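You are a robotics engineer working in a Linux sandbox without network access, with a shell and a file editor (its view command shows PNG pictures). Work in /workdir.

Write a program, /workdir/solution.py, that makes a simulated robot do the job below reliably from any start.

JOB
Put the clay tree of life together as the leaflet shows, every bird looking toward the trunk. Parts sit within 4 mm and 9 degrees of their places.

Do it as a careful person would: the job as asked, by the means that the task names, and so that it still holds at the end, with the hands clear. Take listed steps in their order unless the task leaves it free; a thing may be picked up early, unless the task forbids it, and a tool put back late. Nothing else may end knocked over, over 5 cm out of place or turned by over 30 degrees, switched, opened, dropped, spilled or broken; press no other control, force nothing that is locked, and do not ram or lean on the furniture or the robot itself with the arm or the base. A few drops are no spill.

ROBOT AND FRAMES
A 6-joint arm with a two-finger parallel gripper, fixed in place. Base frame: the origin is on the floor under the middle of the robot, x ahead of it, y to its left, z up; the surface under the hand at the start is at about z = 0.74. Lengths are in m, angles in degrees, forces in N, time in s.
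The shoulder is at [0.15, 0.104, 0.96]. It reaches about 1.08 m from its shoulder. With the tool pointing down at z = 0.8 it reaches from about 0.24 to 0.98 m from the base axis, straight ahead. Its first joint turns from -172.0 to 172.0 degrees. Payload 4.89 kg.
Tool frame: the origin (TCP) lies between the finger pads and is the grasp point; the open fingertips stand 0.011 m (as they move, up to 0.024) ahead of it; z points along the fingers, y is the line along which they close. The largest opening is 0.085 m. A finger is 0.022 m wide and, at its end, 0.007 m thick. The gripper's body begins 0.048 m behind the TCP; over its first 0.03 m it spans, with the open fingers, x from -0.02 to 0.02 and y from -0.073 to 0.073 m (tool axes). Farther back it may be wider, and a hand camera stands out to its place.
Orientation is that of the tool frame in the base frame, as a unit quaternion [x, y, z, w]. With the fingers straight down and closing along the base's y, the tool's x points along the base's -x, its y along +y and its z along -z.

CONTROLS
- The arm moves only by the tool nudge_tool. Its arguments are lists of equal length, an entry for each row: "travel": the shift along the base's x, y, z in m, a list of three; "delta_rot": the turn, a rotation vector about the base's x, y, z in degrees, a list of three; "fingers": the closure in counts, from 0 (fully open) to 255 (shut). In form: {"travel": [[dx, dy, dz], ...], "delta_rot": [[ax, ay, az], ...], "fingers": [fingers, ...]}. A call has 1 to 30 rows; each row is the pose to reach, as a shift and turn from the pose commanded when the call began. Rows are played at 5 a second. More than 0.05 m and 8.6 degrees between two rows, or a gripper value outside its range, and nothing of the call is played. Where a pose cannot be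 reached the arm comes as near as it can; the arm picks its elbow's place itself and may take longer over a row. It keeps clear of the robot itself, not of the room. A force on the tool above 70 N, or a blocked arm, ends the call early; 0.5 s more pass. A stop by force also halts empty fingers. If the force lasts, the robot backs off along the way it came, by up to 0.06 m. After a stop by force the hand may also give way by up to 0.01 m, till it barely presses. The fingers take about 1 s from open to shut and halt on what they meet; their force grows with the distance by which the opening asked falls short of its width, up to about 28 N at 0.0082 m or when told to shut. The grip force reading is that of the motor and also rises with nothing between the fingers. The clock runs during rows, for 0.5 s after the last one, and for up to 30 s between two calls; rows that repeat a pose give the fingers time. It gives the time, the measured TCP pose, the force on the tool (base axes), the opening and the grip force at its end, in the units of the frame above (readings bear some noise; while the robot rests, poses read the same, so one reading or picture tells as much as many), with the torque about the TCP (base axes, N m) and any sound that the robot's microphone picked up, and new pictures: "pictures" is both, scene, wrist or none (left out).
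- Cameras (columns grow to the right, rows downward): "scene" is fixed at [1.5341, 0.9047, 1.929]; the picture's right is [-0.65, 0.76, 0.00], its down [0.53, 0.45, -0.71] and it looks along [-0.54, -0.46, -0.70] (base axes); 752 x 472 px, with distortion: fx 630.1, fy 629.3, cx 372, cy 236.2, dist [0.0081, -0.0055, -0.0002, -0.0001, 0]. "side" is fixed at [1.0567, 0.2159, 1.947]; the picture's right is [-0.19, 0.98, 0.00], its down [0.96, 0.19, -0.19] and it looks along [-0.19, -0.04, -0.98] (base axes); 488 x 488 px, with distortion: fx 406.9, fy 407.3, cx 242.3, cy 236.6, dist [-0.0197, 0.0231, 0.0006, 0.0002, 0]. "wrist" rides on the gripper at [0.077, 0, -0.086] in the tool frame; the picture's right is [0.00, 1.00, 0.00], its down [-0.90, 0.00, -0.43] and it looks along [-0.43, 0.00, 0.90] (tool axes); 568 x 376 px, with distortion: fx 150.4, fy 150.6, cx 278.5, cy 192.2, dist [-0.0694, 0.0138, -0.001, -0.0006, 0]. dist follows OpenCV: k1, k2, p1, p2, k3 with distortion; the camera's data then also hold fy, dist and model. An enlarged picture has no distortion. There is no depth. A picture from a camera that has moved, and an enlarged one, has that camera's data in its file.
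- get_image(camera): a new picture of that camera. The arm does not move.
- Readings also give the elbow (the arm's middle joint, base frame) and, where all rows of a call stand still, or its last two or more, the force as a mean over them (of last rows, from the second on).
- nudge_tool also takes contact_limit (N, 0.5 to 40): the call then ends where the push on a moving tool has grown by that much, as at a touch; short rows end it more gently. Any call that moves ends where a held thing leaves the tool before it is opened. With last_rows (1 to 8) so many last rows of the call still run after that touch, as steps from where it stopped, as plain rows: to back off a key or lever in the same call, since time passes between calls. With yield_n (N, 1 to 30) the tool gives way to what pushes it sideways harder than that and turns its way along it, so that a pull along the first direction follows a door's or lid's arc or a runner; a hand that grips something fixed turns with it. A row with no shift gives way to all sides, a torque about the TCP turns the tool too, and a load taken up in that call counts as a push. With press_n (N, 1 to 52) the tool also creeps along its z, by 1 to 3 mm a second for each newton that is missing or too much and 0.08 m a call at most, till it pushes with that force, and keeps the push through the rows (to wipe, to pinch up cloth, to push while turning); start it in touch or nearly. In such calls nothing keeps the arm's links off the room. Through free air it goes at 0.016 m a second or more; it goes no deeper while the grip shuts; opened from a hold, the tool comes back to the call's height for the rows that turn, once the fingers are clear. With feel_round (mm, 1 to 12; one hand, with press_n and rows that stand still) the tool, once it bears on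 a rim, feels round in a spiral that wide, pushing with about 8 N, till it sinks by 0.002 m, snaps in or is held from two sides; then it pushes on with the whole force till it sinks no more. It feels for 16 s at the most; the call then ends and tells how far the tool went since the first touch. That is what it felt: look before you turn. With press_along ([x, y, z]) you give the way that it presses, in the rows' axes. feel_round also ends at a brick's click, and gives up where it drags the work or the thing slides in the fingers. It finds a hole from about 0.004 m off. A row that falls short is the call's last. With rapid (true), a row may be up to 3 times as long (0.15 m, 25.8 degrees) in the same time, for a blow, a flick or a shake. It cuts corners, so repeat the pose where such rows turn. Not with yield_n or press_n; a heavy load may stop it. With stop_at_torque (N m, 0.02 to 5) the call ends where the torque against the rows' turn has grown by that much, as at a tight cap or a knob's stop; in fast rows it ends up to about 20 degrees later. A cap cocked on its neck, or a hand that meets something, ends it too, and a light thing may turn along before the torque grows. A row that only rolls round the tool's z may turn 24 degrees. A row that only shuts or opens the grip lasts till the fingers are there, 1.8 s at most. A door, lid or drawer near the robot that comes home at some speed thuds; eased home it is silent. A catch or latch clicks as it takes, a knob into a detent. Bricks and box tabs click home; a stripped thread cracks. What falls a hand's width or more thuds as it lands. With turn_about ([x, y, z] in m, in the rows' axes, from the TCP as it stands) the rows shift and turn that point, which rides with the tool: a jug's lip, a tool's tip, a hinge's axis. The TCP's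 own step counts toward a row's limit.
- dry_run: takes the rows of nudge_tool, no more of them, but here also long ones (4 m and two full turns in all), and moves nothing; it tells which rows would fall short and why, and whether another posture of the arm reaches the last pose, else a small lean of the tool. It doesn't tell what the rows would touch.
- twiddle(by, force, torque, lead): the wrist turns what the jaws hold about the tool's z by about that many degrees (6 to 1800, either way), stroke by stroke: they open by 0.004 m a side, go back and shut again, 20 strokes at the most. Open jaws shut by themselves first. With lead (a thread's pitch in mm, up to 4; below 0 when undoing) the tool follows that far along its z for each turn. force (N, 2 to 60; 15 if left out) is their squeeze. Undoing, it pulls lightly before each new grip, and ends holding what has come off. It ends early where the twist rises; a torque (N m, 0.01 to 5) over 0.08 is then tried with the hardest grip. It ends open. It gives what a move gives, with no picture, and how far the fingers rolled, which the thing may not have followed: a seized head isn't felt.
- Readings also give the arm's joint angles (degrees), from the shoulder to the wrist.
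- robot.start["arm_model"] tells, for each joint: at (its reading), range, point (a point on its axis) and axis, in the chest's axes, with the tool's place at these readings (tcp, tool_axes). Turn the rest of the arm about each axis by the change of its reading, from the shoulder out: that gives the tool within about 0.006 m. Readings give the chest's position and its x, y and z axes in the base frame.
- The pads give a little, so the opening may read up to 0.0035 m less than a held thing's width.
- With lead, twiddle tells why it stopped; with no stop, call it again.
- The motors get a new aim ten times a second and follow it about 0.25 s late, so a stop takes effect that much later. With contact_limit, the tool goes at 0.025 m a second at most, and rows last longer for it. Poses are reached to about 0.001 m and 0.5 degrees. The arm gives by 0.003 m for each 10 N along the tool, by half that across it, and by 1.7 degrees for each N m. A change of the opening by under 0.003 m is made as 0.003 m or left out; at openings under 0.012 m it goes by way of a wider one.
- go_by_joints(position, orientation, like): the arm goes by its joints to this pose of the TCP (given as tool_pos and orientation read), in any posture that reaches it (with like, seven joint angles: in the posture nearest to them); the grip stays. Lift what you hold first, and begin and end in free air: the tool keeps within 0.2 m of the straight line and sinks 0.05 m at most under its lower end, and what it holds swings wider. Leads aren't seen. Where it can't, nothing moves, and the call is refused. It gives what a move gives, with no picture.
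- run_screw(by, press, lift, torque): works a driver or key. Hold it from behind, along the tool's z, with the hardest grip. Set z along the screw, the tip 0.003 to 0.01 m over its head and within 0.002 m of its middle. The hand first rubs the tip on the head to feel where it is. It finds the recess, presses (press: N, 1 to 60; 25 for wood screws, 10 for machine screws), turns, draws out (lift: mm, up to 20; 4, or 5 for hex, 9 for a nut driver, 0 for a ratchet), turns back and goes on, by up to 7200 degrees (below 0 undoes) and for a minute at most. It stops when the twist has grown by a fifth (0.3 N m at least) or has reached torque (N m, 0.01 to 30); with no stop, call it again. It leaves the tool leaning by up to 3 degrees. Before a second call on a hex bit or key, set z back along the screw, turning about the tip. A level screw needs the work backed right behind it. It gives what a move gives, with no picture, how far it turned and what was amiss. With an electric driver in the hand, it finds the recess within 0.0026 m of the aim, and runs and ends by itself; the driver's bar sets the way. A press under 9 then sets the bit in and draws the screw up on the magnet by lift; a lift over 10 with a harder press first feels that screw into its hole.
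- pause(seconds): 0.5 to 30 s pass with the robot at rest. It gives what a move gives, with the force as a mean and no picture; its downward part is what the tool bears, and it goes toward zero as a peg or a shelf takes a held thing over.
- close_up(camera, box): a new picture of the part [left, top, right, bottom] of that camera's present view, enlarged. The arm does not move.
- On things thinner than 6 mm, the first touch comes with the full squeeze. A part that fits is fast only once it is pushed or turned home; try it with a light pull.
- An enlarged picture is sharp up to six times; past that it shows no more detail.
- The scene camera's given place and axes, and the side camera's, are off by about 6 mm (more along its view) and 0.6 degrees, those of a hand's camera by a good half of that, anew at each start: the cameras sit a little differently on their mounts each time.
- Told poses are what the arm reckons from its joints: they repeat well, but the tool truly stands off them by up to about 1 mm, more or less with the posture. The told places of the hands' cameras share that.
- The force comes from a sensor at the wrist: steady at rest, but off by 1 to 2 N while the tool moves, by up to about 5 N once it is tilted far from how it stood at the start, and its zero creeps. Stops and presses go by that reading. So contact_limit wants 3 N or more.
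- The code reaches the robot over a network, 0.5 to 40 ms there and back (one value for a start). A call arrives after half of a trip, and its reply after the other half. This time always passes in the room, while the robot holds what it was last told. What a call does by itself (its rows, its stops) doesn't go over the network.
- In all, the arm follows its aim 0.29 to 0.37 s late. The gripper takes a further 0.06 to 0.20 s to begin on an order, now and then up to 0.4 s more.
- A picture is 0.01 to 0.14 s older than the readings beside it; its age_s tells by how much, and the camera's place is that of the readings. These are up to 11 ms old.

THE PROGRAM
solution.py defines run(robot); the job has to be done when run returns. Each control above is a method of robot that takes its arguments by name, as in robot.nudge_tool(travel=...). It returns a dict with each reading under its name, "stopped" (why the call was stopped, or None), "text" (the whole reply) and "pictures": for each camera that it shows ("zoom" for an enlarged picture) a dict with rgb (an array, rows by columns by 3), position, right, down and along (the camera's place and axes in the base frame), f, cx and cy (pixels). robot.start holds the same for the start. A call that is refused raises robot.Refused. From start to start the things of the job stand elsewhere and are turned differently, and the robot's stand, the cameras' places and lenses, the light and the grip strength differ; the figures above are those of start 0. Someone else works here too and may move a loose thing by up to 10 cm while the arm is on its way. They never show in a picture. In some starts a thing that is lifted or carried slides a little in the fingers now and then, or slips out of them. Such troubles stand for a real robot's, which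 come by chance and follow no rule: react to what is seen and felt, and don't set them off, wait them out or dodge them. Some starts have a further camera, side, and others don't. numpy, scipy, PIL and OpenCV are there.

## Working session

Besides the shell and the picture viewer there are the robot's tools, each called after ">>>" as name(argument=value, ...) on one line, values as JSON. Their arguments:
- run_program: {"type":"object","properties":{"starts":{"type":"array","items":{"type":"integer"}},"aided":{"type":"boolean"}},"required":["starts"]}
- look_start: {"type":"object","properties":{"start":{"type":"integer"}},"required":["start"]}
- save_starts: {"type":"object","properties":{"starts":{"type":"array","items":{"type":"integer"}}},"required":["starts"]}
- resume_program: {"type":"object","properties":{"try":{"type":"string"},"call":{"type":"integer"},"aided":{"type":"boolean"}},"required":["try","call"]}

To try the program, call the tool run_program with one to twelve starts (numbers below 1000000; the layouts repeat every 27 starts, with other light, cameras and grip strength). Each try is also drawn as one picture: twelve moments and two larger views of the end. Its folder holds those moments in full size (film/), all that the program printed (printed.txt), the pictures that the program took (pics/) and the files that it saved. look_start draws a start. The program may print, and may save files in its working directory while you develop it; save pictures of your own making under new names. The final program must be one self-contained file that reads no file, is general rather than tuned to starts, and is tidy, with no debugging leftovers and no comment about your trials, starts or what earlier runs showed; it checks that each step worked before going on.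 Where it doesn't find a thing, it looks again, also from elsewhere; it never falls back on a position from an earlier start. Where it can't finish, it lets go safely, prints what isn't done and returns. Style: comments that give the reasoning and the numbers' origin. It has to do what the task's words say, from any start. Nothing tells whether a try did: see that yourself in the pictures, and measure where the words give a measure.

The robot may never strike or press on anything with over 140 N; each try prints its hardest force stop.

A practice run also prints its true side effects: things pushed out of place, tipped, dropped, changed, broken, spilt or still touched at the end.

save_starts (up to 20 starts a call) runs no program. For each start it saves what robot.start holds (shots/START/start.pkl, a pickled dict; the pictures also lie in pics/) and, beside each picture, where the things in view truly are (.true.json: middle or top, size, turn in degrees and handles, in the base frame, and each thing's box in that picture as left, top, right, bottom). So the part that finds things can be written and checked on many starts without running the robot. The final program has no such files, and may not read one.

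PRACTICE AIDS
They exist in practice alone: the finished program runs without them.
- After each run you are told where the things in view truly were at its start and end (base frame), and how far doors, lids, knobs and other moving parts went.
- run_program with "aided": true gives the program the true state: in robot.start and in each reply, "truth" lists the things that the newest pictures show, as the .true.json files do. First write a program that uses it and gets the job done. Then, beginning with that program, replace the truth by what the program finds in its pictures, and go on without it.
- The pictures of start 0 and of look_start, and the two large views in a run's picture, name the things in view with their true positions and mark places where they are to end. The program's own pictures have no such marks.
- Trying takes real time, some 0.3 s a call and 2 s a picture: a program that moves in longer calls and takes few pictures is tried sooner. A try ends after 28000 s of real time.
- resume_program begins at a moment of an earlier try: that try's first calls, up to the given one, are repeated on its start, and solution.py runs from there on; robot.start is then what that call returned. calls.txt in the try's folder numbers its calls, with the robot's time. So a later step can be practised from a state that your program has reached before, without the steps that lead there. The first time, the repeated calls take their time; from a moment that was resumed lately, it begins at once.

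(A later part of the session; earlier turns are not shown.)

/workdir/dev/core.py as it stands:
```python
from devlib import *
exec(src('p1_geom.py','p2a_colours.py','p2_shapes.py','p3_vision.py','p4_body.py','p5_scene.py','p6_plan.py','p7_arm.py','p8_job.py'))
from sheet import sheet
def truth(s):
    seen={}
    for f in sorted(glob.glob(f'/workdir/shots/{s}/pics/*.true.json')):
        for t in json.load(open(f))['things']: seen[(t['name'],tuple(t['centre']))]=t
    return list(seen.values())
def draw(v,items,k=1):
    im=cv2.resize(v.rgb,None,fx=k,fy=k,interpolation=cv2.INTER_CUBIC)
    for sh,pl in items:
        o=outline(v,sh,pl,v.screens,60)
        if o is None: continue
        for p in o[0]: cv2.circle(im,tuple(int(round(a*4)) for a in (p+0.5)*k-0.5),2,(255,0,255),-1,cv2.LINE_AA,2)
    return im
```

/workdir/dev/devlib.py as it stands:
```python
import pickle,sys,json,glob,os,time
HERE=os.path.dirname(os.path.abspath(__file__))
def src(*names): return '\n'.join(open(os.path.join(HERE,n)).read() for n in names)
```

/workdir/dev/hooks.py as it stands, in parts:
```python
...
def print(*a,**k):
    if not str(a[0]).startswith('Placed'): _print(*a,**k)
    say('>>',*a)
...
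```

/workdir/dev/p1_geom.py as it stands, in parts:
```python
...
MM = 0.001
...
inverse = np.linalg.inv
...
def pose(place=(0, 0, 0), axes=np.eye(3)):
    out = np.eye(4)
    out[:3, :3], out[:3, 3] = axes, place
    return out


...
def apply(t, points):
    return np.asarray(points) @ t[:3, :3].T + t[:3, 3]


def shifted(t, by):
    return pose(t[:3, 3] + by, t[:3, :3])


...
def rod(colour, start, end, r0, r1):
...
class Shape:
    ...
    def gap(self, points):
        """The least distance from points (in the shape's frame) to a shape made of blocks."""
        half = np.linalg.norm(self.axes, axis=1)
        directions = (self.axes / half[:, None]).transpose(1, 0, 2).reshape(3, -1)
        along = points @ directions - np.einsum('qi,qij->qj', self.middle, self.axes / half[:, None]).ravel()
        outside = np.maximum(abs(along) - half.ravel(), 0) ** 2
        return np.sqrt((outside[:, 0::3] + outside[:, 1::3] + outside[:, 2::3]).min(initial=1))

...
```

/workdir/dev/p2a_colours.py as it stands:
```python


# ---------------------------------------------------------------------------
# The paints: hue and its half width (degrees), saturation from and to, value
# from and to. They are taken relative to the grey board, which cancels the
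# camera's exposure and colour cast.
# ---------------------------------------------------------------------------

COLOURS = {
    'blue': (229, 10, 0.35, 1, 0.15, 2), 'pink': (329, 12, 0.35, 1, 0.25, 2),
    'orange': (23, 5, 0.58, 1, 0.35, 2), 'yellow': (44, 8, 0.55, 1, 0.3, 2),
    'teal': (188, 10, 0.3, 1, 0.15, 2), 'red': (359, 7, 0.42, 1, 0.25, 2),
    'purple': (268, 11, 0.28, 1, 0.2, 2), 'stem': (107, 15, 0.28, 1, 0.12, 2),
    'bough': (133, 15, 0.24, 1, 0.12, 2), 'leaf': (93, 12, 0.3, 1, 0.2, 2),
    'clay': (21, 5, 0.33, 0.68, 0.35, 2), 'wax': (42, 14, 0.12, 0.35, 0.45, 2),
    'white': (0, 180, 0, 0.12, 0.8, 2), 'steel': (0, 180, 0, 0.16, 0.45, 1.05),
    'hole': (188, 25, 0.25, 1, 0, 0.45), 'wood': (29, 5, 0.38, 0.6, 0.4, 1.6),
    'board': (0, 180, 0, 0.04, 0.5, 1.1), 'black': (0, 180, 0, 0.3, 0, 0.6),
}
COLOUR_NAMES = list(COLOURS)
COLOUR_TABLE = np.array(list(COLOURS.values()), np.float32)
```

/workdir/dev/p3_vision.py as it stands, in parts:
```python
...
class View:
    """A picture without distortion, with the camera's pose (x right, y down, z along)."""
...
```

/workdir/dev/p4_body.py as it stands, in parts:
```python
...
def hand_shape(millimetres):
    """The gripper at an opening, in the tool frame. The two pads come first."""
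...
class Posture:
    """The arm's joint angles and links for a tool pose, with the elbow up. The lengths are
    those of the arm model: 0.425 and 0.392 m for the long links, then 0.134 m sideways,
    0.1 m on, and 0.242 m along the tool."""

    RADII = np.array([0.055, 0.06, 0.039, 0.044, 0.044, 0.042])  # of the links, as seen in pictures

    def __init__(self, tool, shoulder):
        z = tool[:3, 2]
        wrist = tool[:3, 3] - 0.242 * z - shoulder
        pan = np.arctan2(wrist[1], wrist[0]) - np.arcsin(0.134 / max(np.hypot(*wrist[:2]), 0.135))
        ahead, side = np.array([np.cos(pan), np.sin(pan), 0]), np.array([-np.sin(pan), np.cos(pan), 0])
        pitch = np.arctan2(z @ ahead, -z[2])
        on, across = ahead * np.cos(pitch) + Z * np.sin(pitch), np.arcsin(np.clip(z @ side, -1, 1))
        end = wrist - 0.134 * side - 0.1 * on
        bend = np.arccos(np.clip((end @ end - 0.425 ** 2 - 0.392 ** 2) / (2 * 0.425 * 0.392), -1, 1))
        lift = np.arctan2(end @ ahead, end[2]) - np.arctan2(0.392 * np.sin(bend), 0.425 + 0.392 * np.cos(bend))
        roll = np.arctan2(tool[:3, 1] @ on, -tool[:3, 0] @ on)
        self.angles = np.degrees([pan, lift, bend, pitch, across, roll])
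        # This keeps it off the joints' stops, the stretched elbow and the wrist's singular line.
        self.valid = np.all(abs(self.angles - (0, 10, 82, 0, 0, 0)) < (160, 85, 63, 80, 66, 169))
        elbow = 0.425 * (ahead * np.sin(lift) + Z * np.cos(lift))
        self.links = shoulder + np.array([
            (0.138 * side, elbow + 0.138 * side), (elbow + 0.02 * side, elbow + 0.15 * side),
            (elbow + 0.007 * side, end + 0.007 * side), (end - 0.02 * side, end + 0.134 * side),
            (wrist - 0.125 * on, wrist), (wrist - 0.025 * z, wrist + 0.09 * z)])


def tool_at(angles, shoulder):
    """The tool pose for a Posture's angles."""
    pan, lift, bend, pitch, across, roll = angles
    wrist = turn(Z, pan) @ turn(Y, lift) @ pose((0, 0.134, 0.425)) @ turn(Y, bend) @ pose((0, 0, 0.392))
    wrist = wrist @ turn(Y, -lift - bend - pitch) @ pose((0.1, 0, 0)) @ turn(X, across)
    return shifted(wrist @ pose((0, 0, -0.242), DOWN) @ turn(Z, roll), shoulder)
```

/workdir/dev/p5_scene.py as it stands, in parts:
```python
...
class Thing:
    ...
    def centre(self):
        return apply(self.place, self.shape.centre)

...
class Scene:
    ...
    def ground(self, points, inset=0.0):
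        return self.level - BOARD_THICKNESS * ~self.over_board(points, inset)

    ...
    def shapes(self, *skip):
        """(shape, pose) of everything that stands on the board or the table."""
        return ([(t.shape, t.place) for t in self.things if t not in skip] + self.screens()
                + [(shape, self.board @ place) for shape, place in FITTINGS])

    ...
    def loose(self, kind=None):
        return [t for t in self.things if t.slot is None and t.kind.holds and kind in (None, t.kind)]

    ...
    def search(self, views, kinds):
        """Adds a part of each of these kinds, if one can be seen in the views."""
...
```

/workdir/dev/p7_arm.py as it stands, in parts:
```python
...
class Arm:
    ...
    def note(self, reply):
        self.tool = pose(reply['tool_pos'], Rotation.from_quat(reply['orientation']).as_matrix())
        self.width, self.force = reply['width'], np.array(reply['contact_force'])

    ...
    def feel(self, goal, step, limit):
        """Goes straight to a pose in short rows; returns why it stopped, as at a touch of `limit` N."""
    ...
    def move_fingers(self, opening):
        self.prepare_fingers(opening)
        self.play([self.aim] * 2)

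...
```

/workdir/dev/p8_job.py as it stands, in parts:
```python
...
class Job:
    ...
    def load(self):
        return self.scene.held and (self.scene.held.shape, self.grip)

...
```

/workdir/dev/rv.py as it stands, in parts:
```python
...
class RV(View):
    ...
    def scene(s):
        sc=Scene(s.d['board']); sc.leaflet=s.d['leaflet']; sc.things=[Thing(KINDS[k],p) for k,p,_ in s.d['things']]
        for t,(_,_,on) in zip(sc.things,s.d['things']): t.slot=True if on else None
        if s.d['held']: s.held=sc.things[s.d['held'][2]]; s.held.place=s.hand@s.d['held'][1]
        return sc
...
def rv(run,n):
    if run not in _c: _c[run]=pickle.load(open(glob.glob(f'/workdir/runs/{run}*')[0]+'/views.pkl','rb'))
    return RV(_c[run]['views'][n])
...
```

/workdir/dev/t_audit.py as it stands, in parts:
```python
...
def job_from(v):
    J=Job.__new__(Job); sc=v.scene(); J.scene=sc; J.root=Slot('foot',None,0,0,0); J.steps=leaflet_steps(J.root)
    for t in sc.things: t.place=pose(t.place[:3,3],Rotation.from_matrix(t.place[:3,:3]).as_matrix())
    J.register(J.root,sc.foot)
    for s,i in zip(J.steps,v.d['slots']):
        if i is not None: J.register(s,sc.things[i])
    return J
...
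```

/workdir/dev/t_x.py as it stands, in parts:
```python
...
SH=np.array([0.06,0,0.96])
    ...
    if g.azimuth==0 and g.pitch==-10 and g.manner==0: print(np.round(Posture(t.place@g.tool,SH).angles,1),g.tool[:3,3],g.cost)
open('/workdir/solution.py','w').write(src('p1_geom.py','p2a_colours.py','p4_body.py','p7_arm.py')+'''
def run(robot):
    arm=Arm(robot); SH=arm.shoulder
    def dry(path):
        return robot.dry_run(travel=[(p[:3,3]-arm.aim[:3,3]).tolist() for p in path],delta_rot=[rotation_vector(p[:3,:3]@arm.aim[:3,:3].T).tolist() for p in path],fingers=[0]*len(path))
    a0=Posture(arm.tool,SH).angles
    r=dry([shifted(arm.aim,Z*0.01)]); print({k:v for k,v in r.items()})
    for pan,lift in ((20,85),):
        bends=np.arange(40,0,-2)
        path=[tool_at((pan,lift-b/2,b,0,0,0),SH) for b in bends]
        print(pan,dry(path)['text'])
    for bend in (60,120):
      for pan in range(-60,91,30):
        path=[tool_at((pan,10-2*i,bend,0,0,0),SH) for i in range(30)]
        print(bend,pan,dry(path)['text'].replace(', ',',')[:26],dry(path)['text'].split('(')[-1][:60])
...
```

```bash
cd /workdir/dev; export OMP_NUM_THREADS=1 OPENBLAS_NUM_THREADS=1; sed -i "s/src('p1_geom.py','p2a_colours.py','p4_body.py','p7_arm.py')/src('p1_geom.py','p2a_colours.py','p3_vision.py','p4_body.py','p7_arm.py')/" t_x.py; python - <<'E'
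s=open('t_x.py').read()
s=s.replace("    for bend in (60,120):","""    print('GRASP',dry([shifted(tool_at((30.8,73.9,25.9,6.7,-7.3,47.2),SH),Z*h) for h in np.arange(0.09,-0.001,-0.005)])['text'])
    for bend in (60,120):""")
open('t_x.py','w').write(s)
E
python t_x.py >/dev/null; grep -n -A12 "^1[0-9][0-9] " /dev/null; awk '$2>585 && $2<606' /workdir/runs/014_start2/calls.txt
```

```text
257 588.8 s nudge_tool
258 588.9 s close_up
259 591.0 s nudge_tool
260 594.1 s nudge_tool
261 594.1 s close_up
262 597.6 s nudge_tool
263 599.3 s nudge_tool
264 601.3 s nudge_tool
265 604.0 s nudge_tool
```

>>> run_program(starts=[2])

```text
start 2: the program ran to its end; ended at 1 s after 27 calls; force stops 0; side effects: none; picture: runs/019_start2/film.png
truly, at the start (base frame, m): tree foot middle [0.628, 0.275, 0.781], turned 90.0 degrees; short trunk piece middle [0.783, 0.078, 0.783], turned 23.0 degrees; long bough middle [0.546, 0.02, 0.775], turned 90.0 degrees; clay flower middle [0.791, 0.305, 0.774], turned 177.0 degrees; clay bird middle [0.746, 0.137, 0.772], turned -78.0 degrees; candle cup middle [0.871, 0.215, 0.754], turned 78.0 degrees; short candle middle [0.753, 0.23, 0.785], turned 90.0 degrees; clay flower middle [0.743, -0.089, 0.774], turned 71.0 degrees; clay bird middle [0.637, 0.005, 0.772], turned -110.0 degrees; candle cup middle [0.809, 0.378, 0.767], turned -159.0 degrees; short candle middle [0.753, 0.32, 0.785], turned 90.0 degrees; tall trunk piece middle [0.673, 0.112, 0.791], turned -158.0 degrees; short bough middle [0.572, 0.574, 0.775], turned -82.0 degrees; clay flower middle [0.802, 0.558, 0.774], turned -17.0 degrees; clay bird middle [0.659, 0.475, 0.772], turned 169.0 degrees; clay flower middle [0.771, 0.438, 0.774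], turned -2.0 degrees
truly, at the end (base frame, m): tree foot middle [0.628, 0.275, 0.781], turned 90.0 degrees; short trunk piece middle [0.783, 0.078, 0.783], turned 23.0 degrees; long bough middle [0.546, 0.02, 0.775], turned 90.0 degrees; clay flower middle [0.791, 0.305, 0.774], turned 177.0 degrees; clay bird middle [0.746, 0.137, 0.772], turned -78.0 degrees; candle cup middle [0.871, 0.215, 0.754], turned 78.0 degrees; short candle middle [0.753, 0.23, 0.785], turned 90.0 degrees; clay flower middle [0.743, -0.089, 0.774], turned 71.0 degrees; clay bird middle [0.637, 0.005, 0.772], turned -110.0 degrees; candle cup middle [0.809, 0.378, 0.767], turned -159.0 degrees; short candle middle [0.753, 0.32, 0.785], turned 90.0 degrees; tall trunk piece middle [0.673, 0.112, 0.791], turned -158.0 degrees; short bough middle [0.572, 0.574, 0.775], turned -82.0 degrees; clay flower middle [0.802, 0.558, 0.774], turned -17.0 degrees; clay bird middle [0.659, 0.475, 0.772], turned 169.0 degrees; clay flower middle [0.771, 0.438, 0.774], turned -2.0 degrees
{'stopped': None, 'text': 'every row is in reach', 'every row is in reach': '', 'pictures': {}}
20 every row is in reach
GRASP every row is in reach
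60 -60 every row is in reach every row is in reach
60 -30 every row is in reach every row is in reach
60 0 would fall short: row 25,2 row 25: the arm would meet the robot's body; short by 0.006 
60 30 would fall short: row 20,2 row 20: the arm would meet the robot's body; short by 0.006 
60 60 would fall short: row 15,1 row 15: the arm would meet the robot's body; short by 0.02 m
60 90 would fall short: row 1,2, row 1: the arm would meet the robot's body; short by 0.439 m
120 -60 every row is in reach every row is in reach
120 -30 every row is in reach every row is in reach
120 0 every row is in reach every row is in reach
120 30 would fall short: row 22,2 row 22: the arm would meet the robot's body; short by 0.008 
120 60 would fall short: row 15,1 row 15: the arm would meet the robot's body; short by 0.015 
120 90 would fall short: row 1,2, row 1: the arm would meet the robot's body; short by 0.368 m
```

```bash
cd /workdir/dev; python - <<'E'
from devlib import src
open('/workdir/solution.py','w').write(src('p1_geom.py','p7_arm.py')+'''
def run(robot):
    arm=Arm.__new__(Arm); arm.robot=robot; arm.note(robot.start); arm.aim=arm.tool; arm.closure=174
    print(robot.start['text'])
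    orig=robot.nudge_tool
    class R:
        def nudge_tool(self,**k):
            print('last row',np.round(k['travel'][-1],3),np.round(k['delta_rot'][-1]))
            r=orig(**k,pictures='both'); print(r['text']); return r
    arm.robot=R()
    arm.feel(shifted(arm.tool,-Z*0.0489),0.004,4)
    arm.move_fingers(0)
''')
E
```

```text
(no output)
```

>>> resume_program(try="014_start2", call=260)

```text
start 2: the program crashed; ended at 598 s after 1 calls; force stops 0; side effects: tl leaflet is still touched; picture: runs/020_start2/film.png
truly, at the start (base frame, m): tree foot middle [0.628, 0.275, 0.781], turned 90.0 degrees; short trunk piece middle [0.783, 0.078, 0.783], turned 23.0 degrees; long bough middle [0.546, 0.02, 0.775], turned 90.0 degrees; clay flower middle [0.791, 0.305, 0.774], turned 177.0 degrees; clay bird middle [0.746, 0.137, 0.772], turned -78.0 degrees; candle cup middle [0.871, 0.215, 0.754], turned 78.0 degrees; short candle middle [0.753, 0.23, 0.785], turned 90.0 degrees; clay flower middle [0.743, -0.089, 0.774], turned 71.0 degrees; clay bird middle [0.637, 0.005, 0.772], turned -110.0 degrees; candle cup middle [0.809, 0.378, 0.767], turned -159.0 degrees; short candle middle [0.753, 0.32, 0.785], turned 90.0 degrees; tall trunk piece middle [0.673, 0.112, 0.791], turned -158.0 degrees; short bough middle [0.572, 0.574, 0.775], turned -82.0 degrees; clay flower middle [0.802, 0.558, 0.774], turned -17.0 degrees; clay bird middle [0.659, 0.475, 0.772], turned 169.0 degrees; clay flower middle [0.771, 0.438, 0.774], turned -2.0 degrees
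truly, at the end (base frame, m): tree foot middle [0.628, 0.275, 0.781], turned 90.0 degrees; short trunk piece middle [0.628, 0.275, 0.825], turned 90.0 degrees; long bough middle [0.627, 0.275, 0.862], turned 90.0 degrees; clay flower middle [0.627, 0.324, 0.885], turned 90.0 degrees; clay bird middle [0.627, 0.183, 0.883], turned 90.0 degrees; candle cup middle [0.628, 0.41, 0.878], turned -68.0 degrees; short candle middle [0.753, 0.23, 0.785], turned 90.0 degrees; clay flower middle [0.627, 0.227, 0.885], turned 90.0 degrees; clay bird middle [0.628, 0.368, 0.883], turned -90.0 degrees; candle cup middle [0.627, 0.141, 0.878], turned -87.0 degrees; short candle middle [0.753, 0.32, 0.785], turned 90.0 degrees; tall trunk piece middle [0.627, 0.275, 0.908], turned -90.0 degrees; short bough middle [0.627, 0.275, 0.954], turned -90.0 degrees; clay flower middle [0.802, 0.558, 0.774], turned -17.0 degrees; clay bird middle [0.659, 0.475, 0.772], turned 169.0 degrees; clay flower middle [0.627, 0.229, 0.977], turned 90.0 degrees
t: 594.1
tool_pos: [0.7982, 0.5585, 0.8331]
orientation: [0.148, 0.985, -0.01, 0.086]
contact_force: [0.9, -0.9, 0.4]
torque: [0.12, 0.15, 0.05]
width: 0.0264
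gripper_force: 0.1
joint angles: [30.7, 70.9, 0.0, 25.0, 102.8, 97.1, 47.3]
elbow: [0.4018, 0.211, 1.099]
joints allow a turn about the tool's z of: [120.0, -220.0]
chest position: [-0.0001, 0.0, 0.96]
chest axes: [[1.0, 0.0, 0.0], [0.0, 1.0, 0.0], [0.0, 0.0, 1.0]]
last row [ 0.     0.    -0.049] [0. 0. 0.]
t: 597.5
tool_pos: [0.7989, 0.5589, 0.7903]
orientation: [0.148, 0.985, -0.011, 0.086]
contact_force: [0.4, -0.9, -0.1]
torque: [0.11, 0.06, 0.07]
width: 0.0264
gripper_force: 0.0
joint angles: [30.7, 73.3, 0.0, 26.4, 106.5, 97.3, 47.4]
elbow: [0.4061, 0.2141, 1.0821]
joints allow a turn about the tool's z of: [120.0, -220.0]
the upper arm leant on something, up to 53 N
chest position: [-0.0003, -0.0005, 0.96]
chest axes: [[1.0, 0.0, 0.0003], [0.0, 1.0, 0.0006], [-0.0003, -0.0006, 1.0]]
hardest press of base, trunk or arm so far: 53 N
Traceback (most recent call last):
  File "solution.py", line 317, in run
    arm.move_fingers(0)
    ~~~~~~~~~~~~~~~~^^^
  File "solution.py", line 285, in move_fingers
    self.prepare_fingers(opening)
    ~~~~~~~~~~~~~~~~~~~~^^^^^^^^^
  File "solution.py", line 282, in prepare_fingers
    self.closure = int(np.interp(opening / MM, WIDTHS, CLOSURES))
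                                               ^^^^^^
NameError: name 'WIDTHS' is not defined
```

```bash
cd /workdir/dev; export OMP_NUM_THREADS=1 OPENBLAS_NUM_THREADS=1; cat > t_x.py <<'E'
from t_audit import *
SH=np.array([0.06,0,0.96])
v=rv('014_start2',71); J=job_from(v); sc=J.scene
pts=apply(sc.leaflet,LEAFLET.points)
print(np.round(inverse(sc.board)@sc.leaflet,3), pts[:,2].max())
for z in (0.8331,0.7903,0.7842):
    tool=pose((0.7989,0.5589,z),Rotation.from_quat([0.148, 0.985, -0.011, 0.086]).as_matrix())
    p=Posture(tool,SH); print(np.round(p.angles,1))
    for (a,b),r in zip(p.links,p.RADII):
        q=pts-a; s=np.clip(q@(b-a)/np.sum((b-a)**2),0,1); d=np.linalg.norm(q-s[:,None]*(b-a),axis=1); i=d.argmin()
        if d[i]<0.15: print('   ',r,round(d[i],4),round(s[i],2),np.round(pts[i],3),np.round(apply(inverse(sc.leaflet),pts[i]),3))
S=pickle.load(open('/workdir/shots/2/start.pkl','rb')); print(S['arm_model'])
print([t for t in json.load(open(glob.glob('/workdir/shots/2/pics/*scene.true.json')[0]))['things'] if 'leaf' in t['name']])
E
python t_x.py; ls /workdir/runs/020_start2/pics; grep -l "leant" /workdir/runs/*/*.txt
```

```text
[[ 1.    -0.021 -0.001  0.005]
 [ 0.021  1.    -0.001  0.195]
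 [ 0.001  0.001  1.    -0.008]
 [ 0.     0.     0.     1.   ]] 1.0080029895657965
[30.7 71.2 24.2  6.9 -7.2 47.3]
    0.055 0.0772 0.88 [0.32  0.3   1.008] [0.023 0.151 0.261]
    0.06 0.0897 1.0 [0.32  0.331 1.008] [0.055 0.151 0.261]
    0.039 0.12 0.0 [0.322 0.206 1.008] [-0.07   0.151  0.261]
[30.7 73.  26.9  6.9 -7.2 47.3]
    0.055 0.0658 0.88 [0.32  0.3   1.008] [0.023 0.151 0.261]
    0.06 0.0777 1.0 [0.319 0.339 1.008] [0.062 0.151 0.261]
    0.039 0.1135 0.0 [0.322 0.214 1.008] [-0.062  0.151  0.261]
[30.7 73.3 27.2  6.9 -7.2 47.3]
    0.055 0.0637 0.88 [0.32  0.3   1.008] [0.023 0.151 0.261]
    0.06 0.0755 1.0 [0.319 0.339 1.008] [0.062 0.151 0.261]
    0.039 0.1124 0.0 [0.322 0.214 1.008] [-0.062  0.151  0.261]
{'at': [-33.71, -2.99, 0.0, 113.94, 110.9, 89.92, -33.72], 'range': [[-170.0, 170.0], [-95.0, 112.0], [0.0, 0.0], [2.0, 164.0], [-66.0, 273.0], [-170.0, 170.0], [-175.0, 175.0]], 'point': [[0.06, 0.0, 0.0], [0.1366, 0.1148, 0.0], [0.1366, 0.1148, 0.0], [0.0454, 0.0181, 0.4244], [0.35, -0.185, 0.2843], [0.4204, -0.0794, 0.2843], [0.5036, -0.1347, 0.1842]], 'axis': [[0.0, 0.0, 1.0], [0.555, 0.8319, 0.0], [0.0, 0.0, 0.0], [0.555, 0.8319, 0.0], [-0.555, -0.8319, 0.0], [-0.8319, 0.555, 0.0009], [0.0, 0.0017, -1.0]], 'slides': [False, False, False, False, False, False, False], 'tcp': [0.5036, -0.1345, 0.0421], 'tool_axes': [[-1.0, -0.0002, 0.0], [-0.0002, 1.0, 0.0017], [0.0, 0.0017, -1.0]]}
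[]
303_scene.json
303_scene.png
303_wrist.json
303_wrist.png
/workdir/runs/020_start2/printed.txt
```

```bash
cd /workdir/dev; export OMP_NUM_THREADS=1 OPENBLAS_NUM_THREADS=1; cat > t_y.py <<'E'
from t_audit import *
SH=np.array([0.06,0,0.96])
d=json.load(open('/workdir/runs/020_start2/pics/303_scene.json')); d['rgb']=cv2.imread('/workdir/runs/020_start2/pics/303_scene.png')[...,::-1].copy()
print({k:v for k,v in d.items() if k!='rgb'})
v=View(d); sc=job_from(rv('014_start2',71)).scene
tool=pose((0.7989,0.5589,0.7903),Rotation.from_quat([0.148, 0.985, -0.011, 0.086]).as_matrix()); p=Posture(tool,SH)
sol=[s for (a,b),r in zip(p.links,p.RADII) for s in rod('white',a*1000,b*1000,r*1000,r*1000)]
im=draw(v,[(Shape([s]),np.eye(4)) for s in sol]+[(LEAFLET,sc.leaflet)],2)
cv2.imwrite('/tmp/m.png',im[...,::-1])
E
python t_y.py
```

```text
{'position': [1.6189, 1.274, 1.9314], 'right': [-0.7171, 0.6969, 0.0], 'down': [0.4233, 0.4356, -0.7944], 'along': [-0.5537, -0.5697, -0.6074], 'f': 630.1, 'cx': 372.0, 'cy': 236.2, 'fy': 629.3, 'dist': [0.0081, -0.0055, -0.0002, -0.0001, 0], 'model': 'radial', 'age_s': 0.068}
```

View /tmp/m.png

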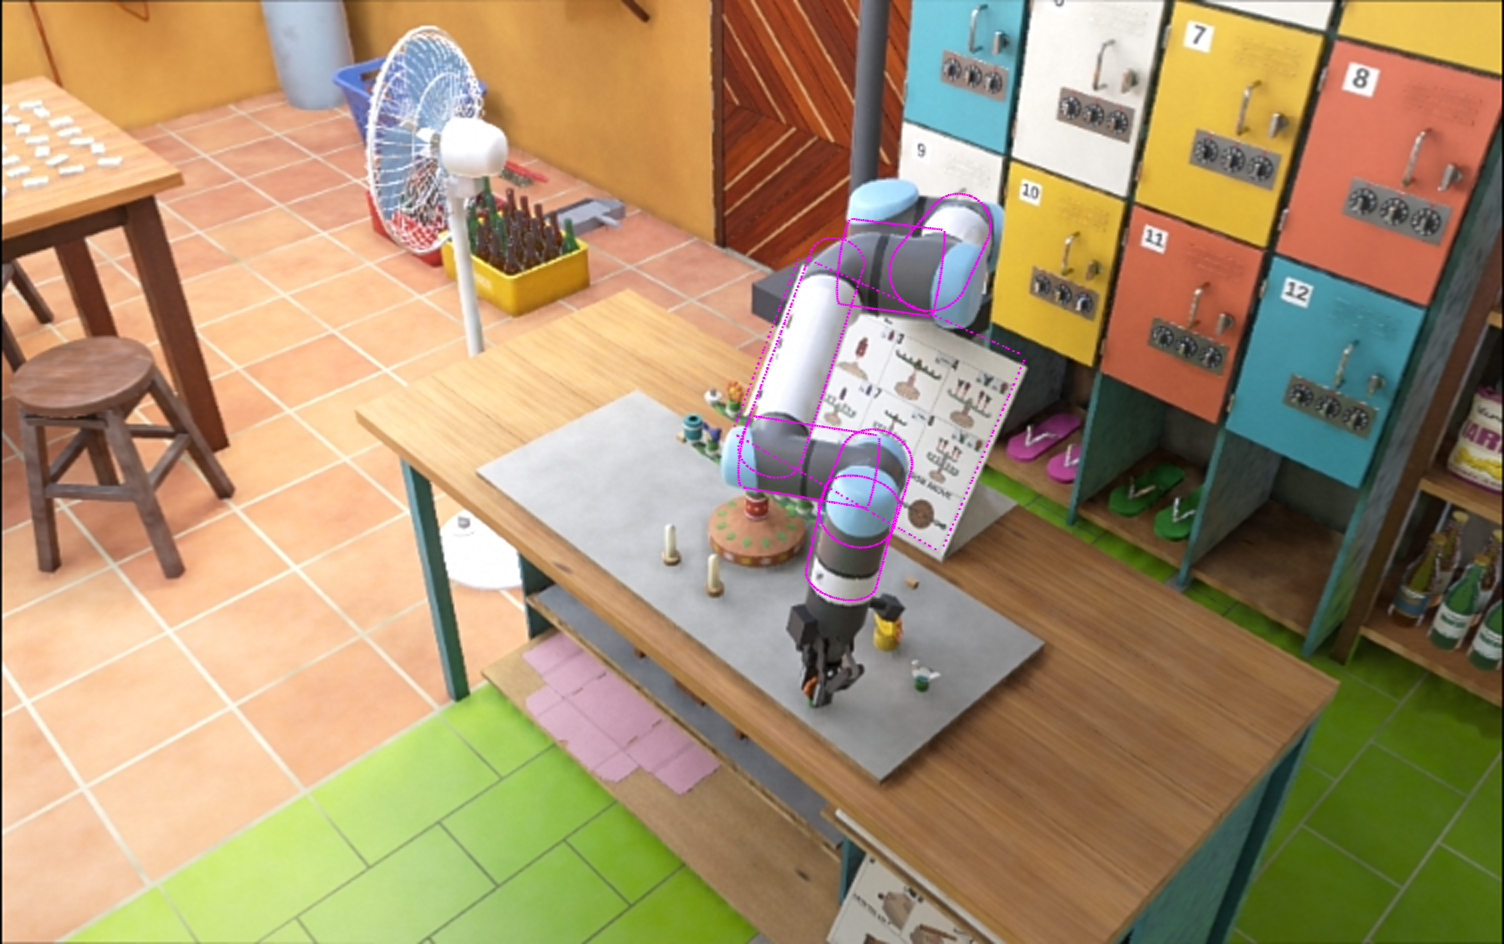

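```bash
cd /workdir/runs; grep -n -E "TAKE|>>|stopped" 014_start10/log.txt | cut -c1-230 | sed -n 1,22p; grep -h -E "stopped in" 014_*/log.txt | grep -v "to (.*,[0-9]\.[0-9])" | cut -c1-160
```

```text
9:[ 130] TAKE short trunk at (0.815,0.251,0.784) tilt 0 cost 0.0 az 285 pitch 0 w 34 manner 0 way 90 to (0.679,0.124,0.794)
17:[ 166] >> Placed the short trunk.
18:[ 166] TAKE long bough at (0.596,-0.131,0.776) tilt 0 cost 0.1 az 180 pitch 0 w 12 manner 0 way 90 to (0.679,0.125,0.839)
26:[ 208] >> Placed the long bough.
27:[ 208] TAKE pink flower at (0.765,-0.206,0.775) tilt 0 cost 0.1 az 180 pitch 0 w 18 manner 0 way 90 to (0.678,0.077,0.863)
35:[ 242] >> Placed the pink flower.
36:[ 242] TAKE pink flower at (0.539,-0.108,0.763) tilt 0 cost 2.1 az 0 pitch 20 w 18 manner 0 way 102 to (0.680,0.173,0.863)
38:[ 256]    feel from (0.3,-0.2,46.5) to (-0.9,-0.3,2.8) F(-0.8,-0.2,-0.3) stopped in row 13: the force on the tool changed by as much 
40:[ 260] >> Looking again: the hand met something on its way to the pink flower.
46:[ 312] >> Looking again: what looked like the candle is not.
52:[ 368] TAKE pink flower at (0.538,-0.108,0.763) tilt 0 cost 1.9 az 0 pitch 10 w 18 manner 0 way 102 to (0.680,0.173,0.863)
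60:[ 408] >> Placed the pink flower.
61:[ 408] TAKE blue bird at (0.840,-0.095,0.772) tilt 0 cost 0.1 az 0 pitch 0 w 18 manner 0 way 90 to (0.678,0.033,0.863)
70:[ 446] >> Placed the blue bird.
71:[ 446] TAKE blue bird at (0.771,-0.154,0.772) tilt 0 cost 0.2 az 0 pitch 0 w 18 manner 0 way 90 to (0.680,0.217,0.863)
80:[ 482] >> Placed the blue bird.
81:[ 482] TAKE cup at (0.829,0.304,0.767) tilt 0 cost 0.1 az 0 pitch 0 w 28 manner 0 way 90 to (0.677,-0.010,0.863)
90:[ 519] >> Placed the cup.
91:[ 519] TAKE cup at (0.803,0.408,0.767) tilt 0 cost 0.1 az 0 pitch 0 w 28 manner 0 way 90 to (0.680,0.260,0.863)
100:[ 554] >> Placed the cup.
102:[ 567] TAKE tall trunk at (0.751,0.004,0.792) tilt 0 cost 0.0 az 300 pitch 0 w 34 manner 0 way 90 to (0.679,0.125,0.869)
110:[ 609] >> Placed the tall trunk.
```

```bash
cd /workdir/dev; export OMP_NUM_THREADS=1 OPENBLAS_NUM_THREADS=1; sed -n 37,39p ../runs/014_start10/log.txt; cat > t_x.py <<'E'
from t_audit import *
SH=np.array([0.06,0,0.96])
import re
n=int(re.search(r'v(\d+)',open('/workdir/runs/014_start10/log.txt').readlines()[38]).group(1))
v=rv('014_start10',n); J=job_from(v); sc=J.scene
t=min(sc.loose(),key=lambda t:np.linalg.norm(t.centre[:2]-(0.539,-0.108)))
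print(np.round(apply(inverse(sc.board),t.place[:3,3]),4),np.round(apply(inverse(sc.leaflet),t.place[:3,3]),4))
tool=shifted(v.hand,-Z*(0.0465-0.0028)); p=Posture(tool,SH); print(np.round(p.angles),np.round((inverse(t.place)@tool)[:3,3]*1000,1))
hand=hand_shape(27)
for sh,pl in sc.shapes(t):
    pts=apply(pl,sh.points); d=hand.gap(apply(inverse(tool),pts))
    if d<0.02: print('hand',len(pts),d)
    for k,((a,b),r) in enumerate(zip(p.links,p.RADII)):
        q=pts-a; s=np.clip(q@(b-a)/np.sum((b-a)**2),0,1); d=np.linalg.norm(q-s[:,None]*(b-a),axis=1); i=d.argmin()
        if d[i]-r<0.04: print('   ',k,r,round(d[i]-r,4),round(s[i],2),np.round(pts[i],3),np.round(apply(inverse(sc.leaflet),pts[i]),3))
c=apply(tool,hand.corners); h=c[:,2]-sc.ground(c,-0.0015); print(h.min(), np.round(apply(inverse(sc.board),c[np.argsort(c[:,2])[:8]]),4))
E
python t_x.py
```

```text
[ 247]    confirm v33 (-0.2,-0.4,0.1)(-0.1,-0.1,0.3) [1.27, 0.3] 
[ 256]    feel from (0.3,-0.2,46.5) to (-0.9,-0.3,2.8) F(-0.8,-0.2,-0.3) stopped in row 13: the force on the tool changed by as much 
[ 256]    near v34 0.90/502 (0.0,0.2,0.1)(-0.1,-0.2,-0.0)
[-0.2317  0.1807 -0.0119] [-0.2332 -0.007  -0.0031]
[-24.  30. 109. -19.  -7. -20.] [11.1 -0.2 31.6]
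hand 2385 0.0057375144529476525
0.005383716487831869 [[-0.2119  0.1665 -0.0066]
 [-0.2189  0.1668 -0.0066]
 [-0.2459  0.1681 -0.0066]
 [-0.2529  0.1685 -0.0066]
 [-0.2109  0.1872  0.0008]
 [-0.2179  0.1875  0.0008]
 [-0.2051  0.1677  0.0008]
 [-0.2449  0.1888  0.0008]]
```

```bash
cd /workdir/dev; export OMP_NUM_THREADS=1 OPENBLAS_NUM_THREADS=1; cp -r /workdir/dev /workdir/dev_bak_014 2>/dev/null; python - <<'E'
s=open('p4_body.py').read()
s=s.replace('''    RADII = np.array([0.055, 0.06, 0.039, 0.044, 0.044, 0.042])  # of the links, as seen in pictures
''','''    # The links' radii at both ends, as seen in pictures. A long link counts as the hull round
    # its two joint housings, which is as wide as two rods side by side.
    RADII = np.array([(60, 60), (60, 60), (60, 44), (60, 44), (44, 44), (44, 44), (42, 42)]) * MM
''')
s=s.replace('''            (0.138 * side, elbow + 0.138 * side), (elbow + 0.02 * side, elbow + 0.15 * side),
            (elbow + 0.007 * side, end + 0.007 * side), (end - 0.02 * side, end + 0.134 * side),
            (wrist - 0.125 * on, wrist), (wrist - 0.025 * z, wrist + 0.09 * z)])''','''            (0.1 * side, elbow + 0.1 * side), (0.18 * side, elbow + 0.18 * side),
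            (elbow - 0.015 * side, end - 0.03 * side), (elbow + 0.045 * side, end + 0.03 * side),
            (end, end + 0.134 * side), (wrist - 0.125 * on, wrist), (wrist - 0.025 * z, wrist + 0.09 * z)])''')
open('p4_body.py','w').write(s)
E
cat > t_x.py <<'E'
from t_audit import *
SH=np.array([0.06,0,0.96])
import re
for run in sys.argv[1:]:
  for l in open(f'/workdir/runs/{run}/log.txt'):
    m=re.search(r'(near|is_on) v(\d+)',l)
    if not m: continue
    v=rv(run+'/',int(m.group(2))); sc=v.scene()
    tool=shifted(v.hand,-Z*0.047*(m.group(1)=='near')); p=Posture(tool,SH)
    for sh,pl in sc.shapes():
        pts=apply(pl,sh.points)
        for k,((a,b),r) in enumerate(zip(p.links,p.RADII)):
            q=pts-a; s=np.clip(q@(b-a)/np.sum((b-a)**2),0,1); d=np.linalg.norm(q-s[:,None]*(b-a),axis=1)-r[0]-(r[1]-r[0])*s; i=d.argmin()
            if d[i]<0.014: print(run,m.group(0),np.round(p.angles),'link',k,round(d[i]*1000,1),round(s[i],2),np.round(pts[i],3),sh is LEAFLET)
E
python t_x.py 014_start{0,2,4,8,10,11,12,34} 013_start{1,7,9} 2>&1 | cut -c1-200
```

```text
Traceback (most recent call last):
  File "/workdir/dev/t_x.py", line 8, in <module>
    v=rv(run+'/',int(m.group(2))); sc=v.scene()
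  File "/workdir/dev/rv.py", line 13, in rv
    if run not in _c: _c[run]=pickle.load(open(glob.glob(f'/workdir/runs/{run}*')[0]+'/views.pkl','rb'))
                                          ~~~~^^^^^^^^^^^^^^^^^^^^^^^^^^^^^^^^^^^^^^^^^^^^^^^^^^^^^^^^^
NotADirectoryError: [Errno 20] Not a directory: '/workdir/runs/014_start0/log.txt/views.pkl'
```

```bash
cd /workdir/dev; export OMP_NUM_THREADS=1 OPENBLAS_NUM_THREADS=1; sed -i "s#glob.glob(f'/workdir/runs/{run}\*')\[0\]#sorted(glob.glob(f'/workdir/runs/{run}*'),key=len)[0]#" rv.py; sed -i "s#run+'/'#run#" t_x.py; python t_x.py 014_start{0,2,4,8,10,11,12,34} 013_start{1,7,9} 2>&1 | cut -c1-200
```

```text
014_start0 near v12 [31. 74. 36. 30. -4.  8.] link 2 4.1 0.09 [0.422 0.214 1.005] True
014_start0 near v12 [31. 74. 36. 30. -4.  8.] link 3 -6.8 0.16 [0.422 0.276 1.005] True
014_start0 near v66 [ 38.  73.  33.  16. -13.  38.] link 2 8.8 0.18 [0.422 0.276 1.005] True
014_start0 near v66 [ 38.  73.  33.  16. -13.  38.] link 3 -1.8 0.28 [0.423 0.346 1.006] True
014_start0 near v79 [37. 73. 39. 30. -3.  5.] link 2 11.2 1.0 [0.715 0.416 0.892] False
014_start0 near v79 [37. 73. 39. 30. -3.  5.] link 2 1.7 0.18 [0.422 0.268 1.005] True
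014_start0 near v79 [37. 73. 39. 30. -3.  5.] link 3 -12.8 0.28 [0.423 0.338 1.006] True
014_start0 near v92 [  3.  54.  62.   2.  10. -80.] link 4 7.6 1.0 [0.729 0.189 0.994] False
014_start0 near v92 [  3.  54.  62.   2.  10. -80.] link 5 4.1 0.04 [0.727 0.189 0.994] False
014_start0 near v97 [ 15.  67.  33.  -7.  -7. 138.] link 3 10.7 0.83 [0.726 0.255 1.033] False
014_start0 near v97 [ 15.  67.  33.  -7.  -7. 138.] link 5 8.4 0.0 [0.726 0.287 1.032] False
014_start2 near v48 [ -1.  64.  44. -30.   2.  12.] link 0 14.0 0.61 [0.325 0.097 1.007] True
014_start2 near v48 [ -1.  64.  44. -30.   2.  12.] link 1 12.6 0.6 [0.323 0.175 1.007] True
014_start2 near v71 [31. 73. 28.  7. -7. 47.] link 0 -0.1 0.84 [0.321 0.261 1.008] True
014_start2 near v71 [31. 73. 28.  7. -7. 47.] link 1 12.8 0.93 [0.319 0.347 1.008] True
014_start2 near v79 [31. 73. 27.  7. -7. 48.] link 2 14.0 0.61 [0.623 0.284 0.98 ] False
014_start2 near v79 [31. 73. 27.  7. -7. 48.] link 0 -1.4 0.84 [0.321 0.261 1.008] True
014_start2 near v79 [31. 73. 27.  7. -7. 48.] link 1 11.4 0.93 [0.319 0.347 1.008] True
014_start2 near v87 [  33.   70.   37.   13.  -15. -132.] link 2 8.1 0.72 [0.626 0.323 0.969] False
014_start2 near v87 [  33.   70.   37.   13.  -15. -132.] link 3 9.8 0.78 [0.625 0.369 0.968] False
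014_start2 near v105 [  4.  42.  85.   2.  10. -78.] link 4 6.8 1.0 [0.629 0.194 0.996] False
014_start2 near v105 [  4.  42.  85.   2.  10. -78.] link 5 3.4 0.05 [0.628 0.194 0.996] False
014_start2 near v110 [ 17.  52.  64.  -7.  -7. 135.] link 5 6.7 0.0 [0.626 0.292 1.034] False
014_start4 near v80 [ 36.  73.  32.   4.  11. -59.] link 0 5.8 0.9 [0.319 0.298 1.006] True
014_start4 near v106 [  0.  41.  87.   2.  10. -79.] link 4 13.0 1.0 [0.631 0.169 0.996] False
014_start4 near v106 [  0.  41.  87.   2.  10. -79.] link 5 10.4 0.06 [0.63  0.17  0.997] False
014_start4 near v106 [  0.  41.  87.   2.  10. -79.] link 4 5.4 1.0 [0.632 0.147 0.995] False
014_start4 near v106 [  0.  41.  87.   2.  10. -79.] link 5 2.6 0.06 [0.63  0.147 0.995] False
014_start4 near v111 [ 14.  49.  68.  -7.  -7. 137.] link 5 11.3 0.0 [0.628 0.243 1.033] False
014_start8 near v68 [12. 73. 29.  3. 20. 99.] link 2 7.7 0.78 [0.742 0.134 0.968] False
014_start8 near v68 [12. 73. 29.  3. 20. 99.] link 3 -7.8 0.8 [0.745 0.179 0.979] False
014_start8 near v68 [12. 73. 29.  3. 20. 99.] link 5 9.1 0.0 [0.741 0.274 0.968] False
014_start8 near v68 [12. 73. 29.  3. 20. 99.] link 3 -4.7 0.8 [0.742 0.215 0.996] False
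014_start8 near v68 [12. 73. 29.  3. 20. 99.] link 0 10.1 0.91 [0.424 0.175 1.005] True
014_start8 near v76 [ 5. 70. 34.  1. 20. 91.] link 3 11.8 0.79 [0.742 0.089 0.967] False
014_start8 near v76 [ 5. 70. 34.  1. 20. 91.] link 3 -1.1 0.78 [0.742 0.124 0.996] False
014_start8 near v85 [ 38.  72.  34.  -1.  -6. -73.] link 3 6.2 0.29 [0.42  0.347 1.006] True
014_start8 near v89 [-11.  47.  95.  14. -22.  55.] link 6 7.1 0.78 [0.741 0.032 0.893] False
014_start8 near v98 [22. 68. 70. 60.  0.  0.] link 2 5.8 1.0 [0.691 0.209 0.784] False
014_start8 near v98 [22. 68. 70. 60.  0.  0.] link 3 7.0 0.26 [0.423 0.214 1.005] True
014_start8 near v106 [ -3.  53.  65.   3.   9. -73.] link 4 6.8 1.0 [0.74  0.125 0.997] False
014_start8 near v106 [ -3.  53.  65.   3.   9. -73.] link 5 4.5 0.08 [0.74  0.125 0.997] False
014_start8 near v106 [ -3.  53.  65.   3.   9. -73.] link 4 1.6 1.0 [0.742 0.101 0.995] False
014_start8 near v106 [ -3.  53.  65.   3.   9. -73.] link 5 -0.3 0.09 [0.741 0.101 0.995] False
014_start8 near v106 [ -3.  53.  65.   3.   9. -73.] link 4 13.6 1.0 [0.739 0.154 1.022] False
014_start8 near v106 [ -3.  53.  65.   3.   9. -73.] link 5 11.4 0.07 [0.739 0.154 1.022] False
014_start8 near v111 [  9.  64.  39.  -7.  -7. 137.] link 3 1.7 0.84 [0.74  0.166 1.034] False
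014_start10 near v98 [  4.  61.  51.  -0.   0. -25.] link 3 13.3 0.76 [0.68  0.079 1.   ] False
014_start10 near v103 [  17.   57.   59.   -0.    0. -151.] link 2 2.7 0.88 [0.682 0.17  1.   ] False
014_start11 near v18 [14. 67. 35. -0. -0. 22.] link 1 4.4 0.62 [0.273 0.254 1.005] True
014_start11 near v78 [ 44.  57.  58.  -3.  -9. 104.] link 2 12.4 0.88 [0.561 0.41  0.996] False
014_start11 near v78 [ 44.  57.  58.  -3.  -9. 104.] link 3 3.0 0.87 [0.503 0.467 1.   ] False
014_start12 near v12 [ 28.  74.  35.  26.  16. -28.] link 2 6.0 0.08 [0.433 0.188 1.005] True
014_start12 near v12 [ 28.  74.  35.  26.  16. -28.] link 3 -3.0 0.15 [0.433 0.251 1.006] True
014_start12 near v47 [  30.   75.   31.   18.   -8. -157.] link 2 1.9 0.08 [0.433 0.204 1.005] True
014_start12 near v47 [  30.   75.   31.   18.   -8. -157.] link 3 -5.7 0.16 [0.433 0.266 1.006] True
014_start12 near v66 [  31.   62.   61.   28.  -10. -162.] link 2 4.9 1.0 [0.729 0.336 0.942] False
014_start34 near v90 [ -8.  40.  89.   1.  10. -86.] link 4 10.2 1.0 [0.635 0.073 0.996] False
014_start34 near v90 [ -8.  40.  89.   1.  10. -86.] link 5 6.1 0.03 [0.635 0.073 0.996] False
014_start34 near v90 [ -8.  40.  89.   1.  10. -86.] link 4 6.6 0.97 [0.637 0.05  0.995] False
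014_start34 near v90 [ -8.  40.  89.   1.  10. -86.] link 5 4.1 0.06 [0.635 0.05  0.995] False
014_start34 near v90 [ -8.  40.  89.   1.  10. -86.] link 4 13.1 1.0 [0.635 0.102 1.022] False
014_start34 near v90 [ -8.  40.  89.   1.  10. -86.] link 5 7.5 0.0 [0.635 0.102 1.022] False
014_start34 near v95 [  6.  46.  74.  -7.  -7. 135.] link 3 12.3 0.89 [0.635 0.114 1.033] False
013_start1 near v82 [ -8.  39.  90.   1.  10. -84.] link 4 7.2 1.0 [0.634 0.067 0.996] False
013_start1 near v82 [ -8.  39.  90.   1.  10. -84.] link 5 4.0 0.06 [0.634 0.067 0.996] False
013_start1 near v82 [ -8.  39.  90.   1.  10. -84.] link 4 4.3 0.96 [0.636 0.044 0.995] False
013_start1 near v82 [ -8.  39.  90.   1.  10. -84.] link 5 2.7 0.09 [0.634 0.044 0.995] False
013_start1 near v82 [ -8.  39.  90.   1.  10. -84.] link 4 10.0 1.0 [0.634 0.096 1.022] False
013_start1 near v82 [ -8.  39.  90.   1.  10. -84.] link 5 5.5 0.03 [0.634 0.096 1.022] False
013_start7 near v89 [ -8.  39.  90.   2.  10. -79.] link 4 6.7 1.0 [0.631 0.073 0.997] False
013_start7 near v89 [ -8.  39.  90.   2.  10. -79.] link 5 3.1 0.05 [0.631 0.073 0.997] False
013_start7 near v89 [ -8.  39.  90.   2.  10. -79.] link 4 4.0 0.96 [0.631 0.05  0.995] False
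013_start7 near v89 [ -8.  39.  90.   2.  10. -79.] link 5 1.1 0.06 [0.629 0.051 0.996] False
013_start7 near v89 [ -8.  39.  90.   2.  10. -79.] link 4 10.6 1.0 [0.632 0.103 1.022] False
013_start7 near v89 [ -8.  39.  90.   2.  10. -79.] link 5 6.4 0.03 [0.632 0.103 1.022] False
013_start9 near v80 [31. 72. 29. -0. -0. 68.] link 2 6.1 0.65 [0.635 0.294 0.997] False
013_start9 near v80 [31. 72. 29. -0. -0. 68.] link 0 13.8 0.86 [0.33  0.264 1.005] True
013_start9 near v85 [ 21.  62.  49.  -0.   0. 106.] link 3 13.1 0.77 [0.635 0.284 1.   ] False
013_start9 near v94 [ 52.  74.  32. -35. -40. -40.] link 2 5.3 0.15 [0.333 0.357 1.005] True
013_start9 near v94 [ 52.  74.  32. -35. -40. -40.] link 3 -9.1 0.28 [0.334 0.42  1.005] True
```

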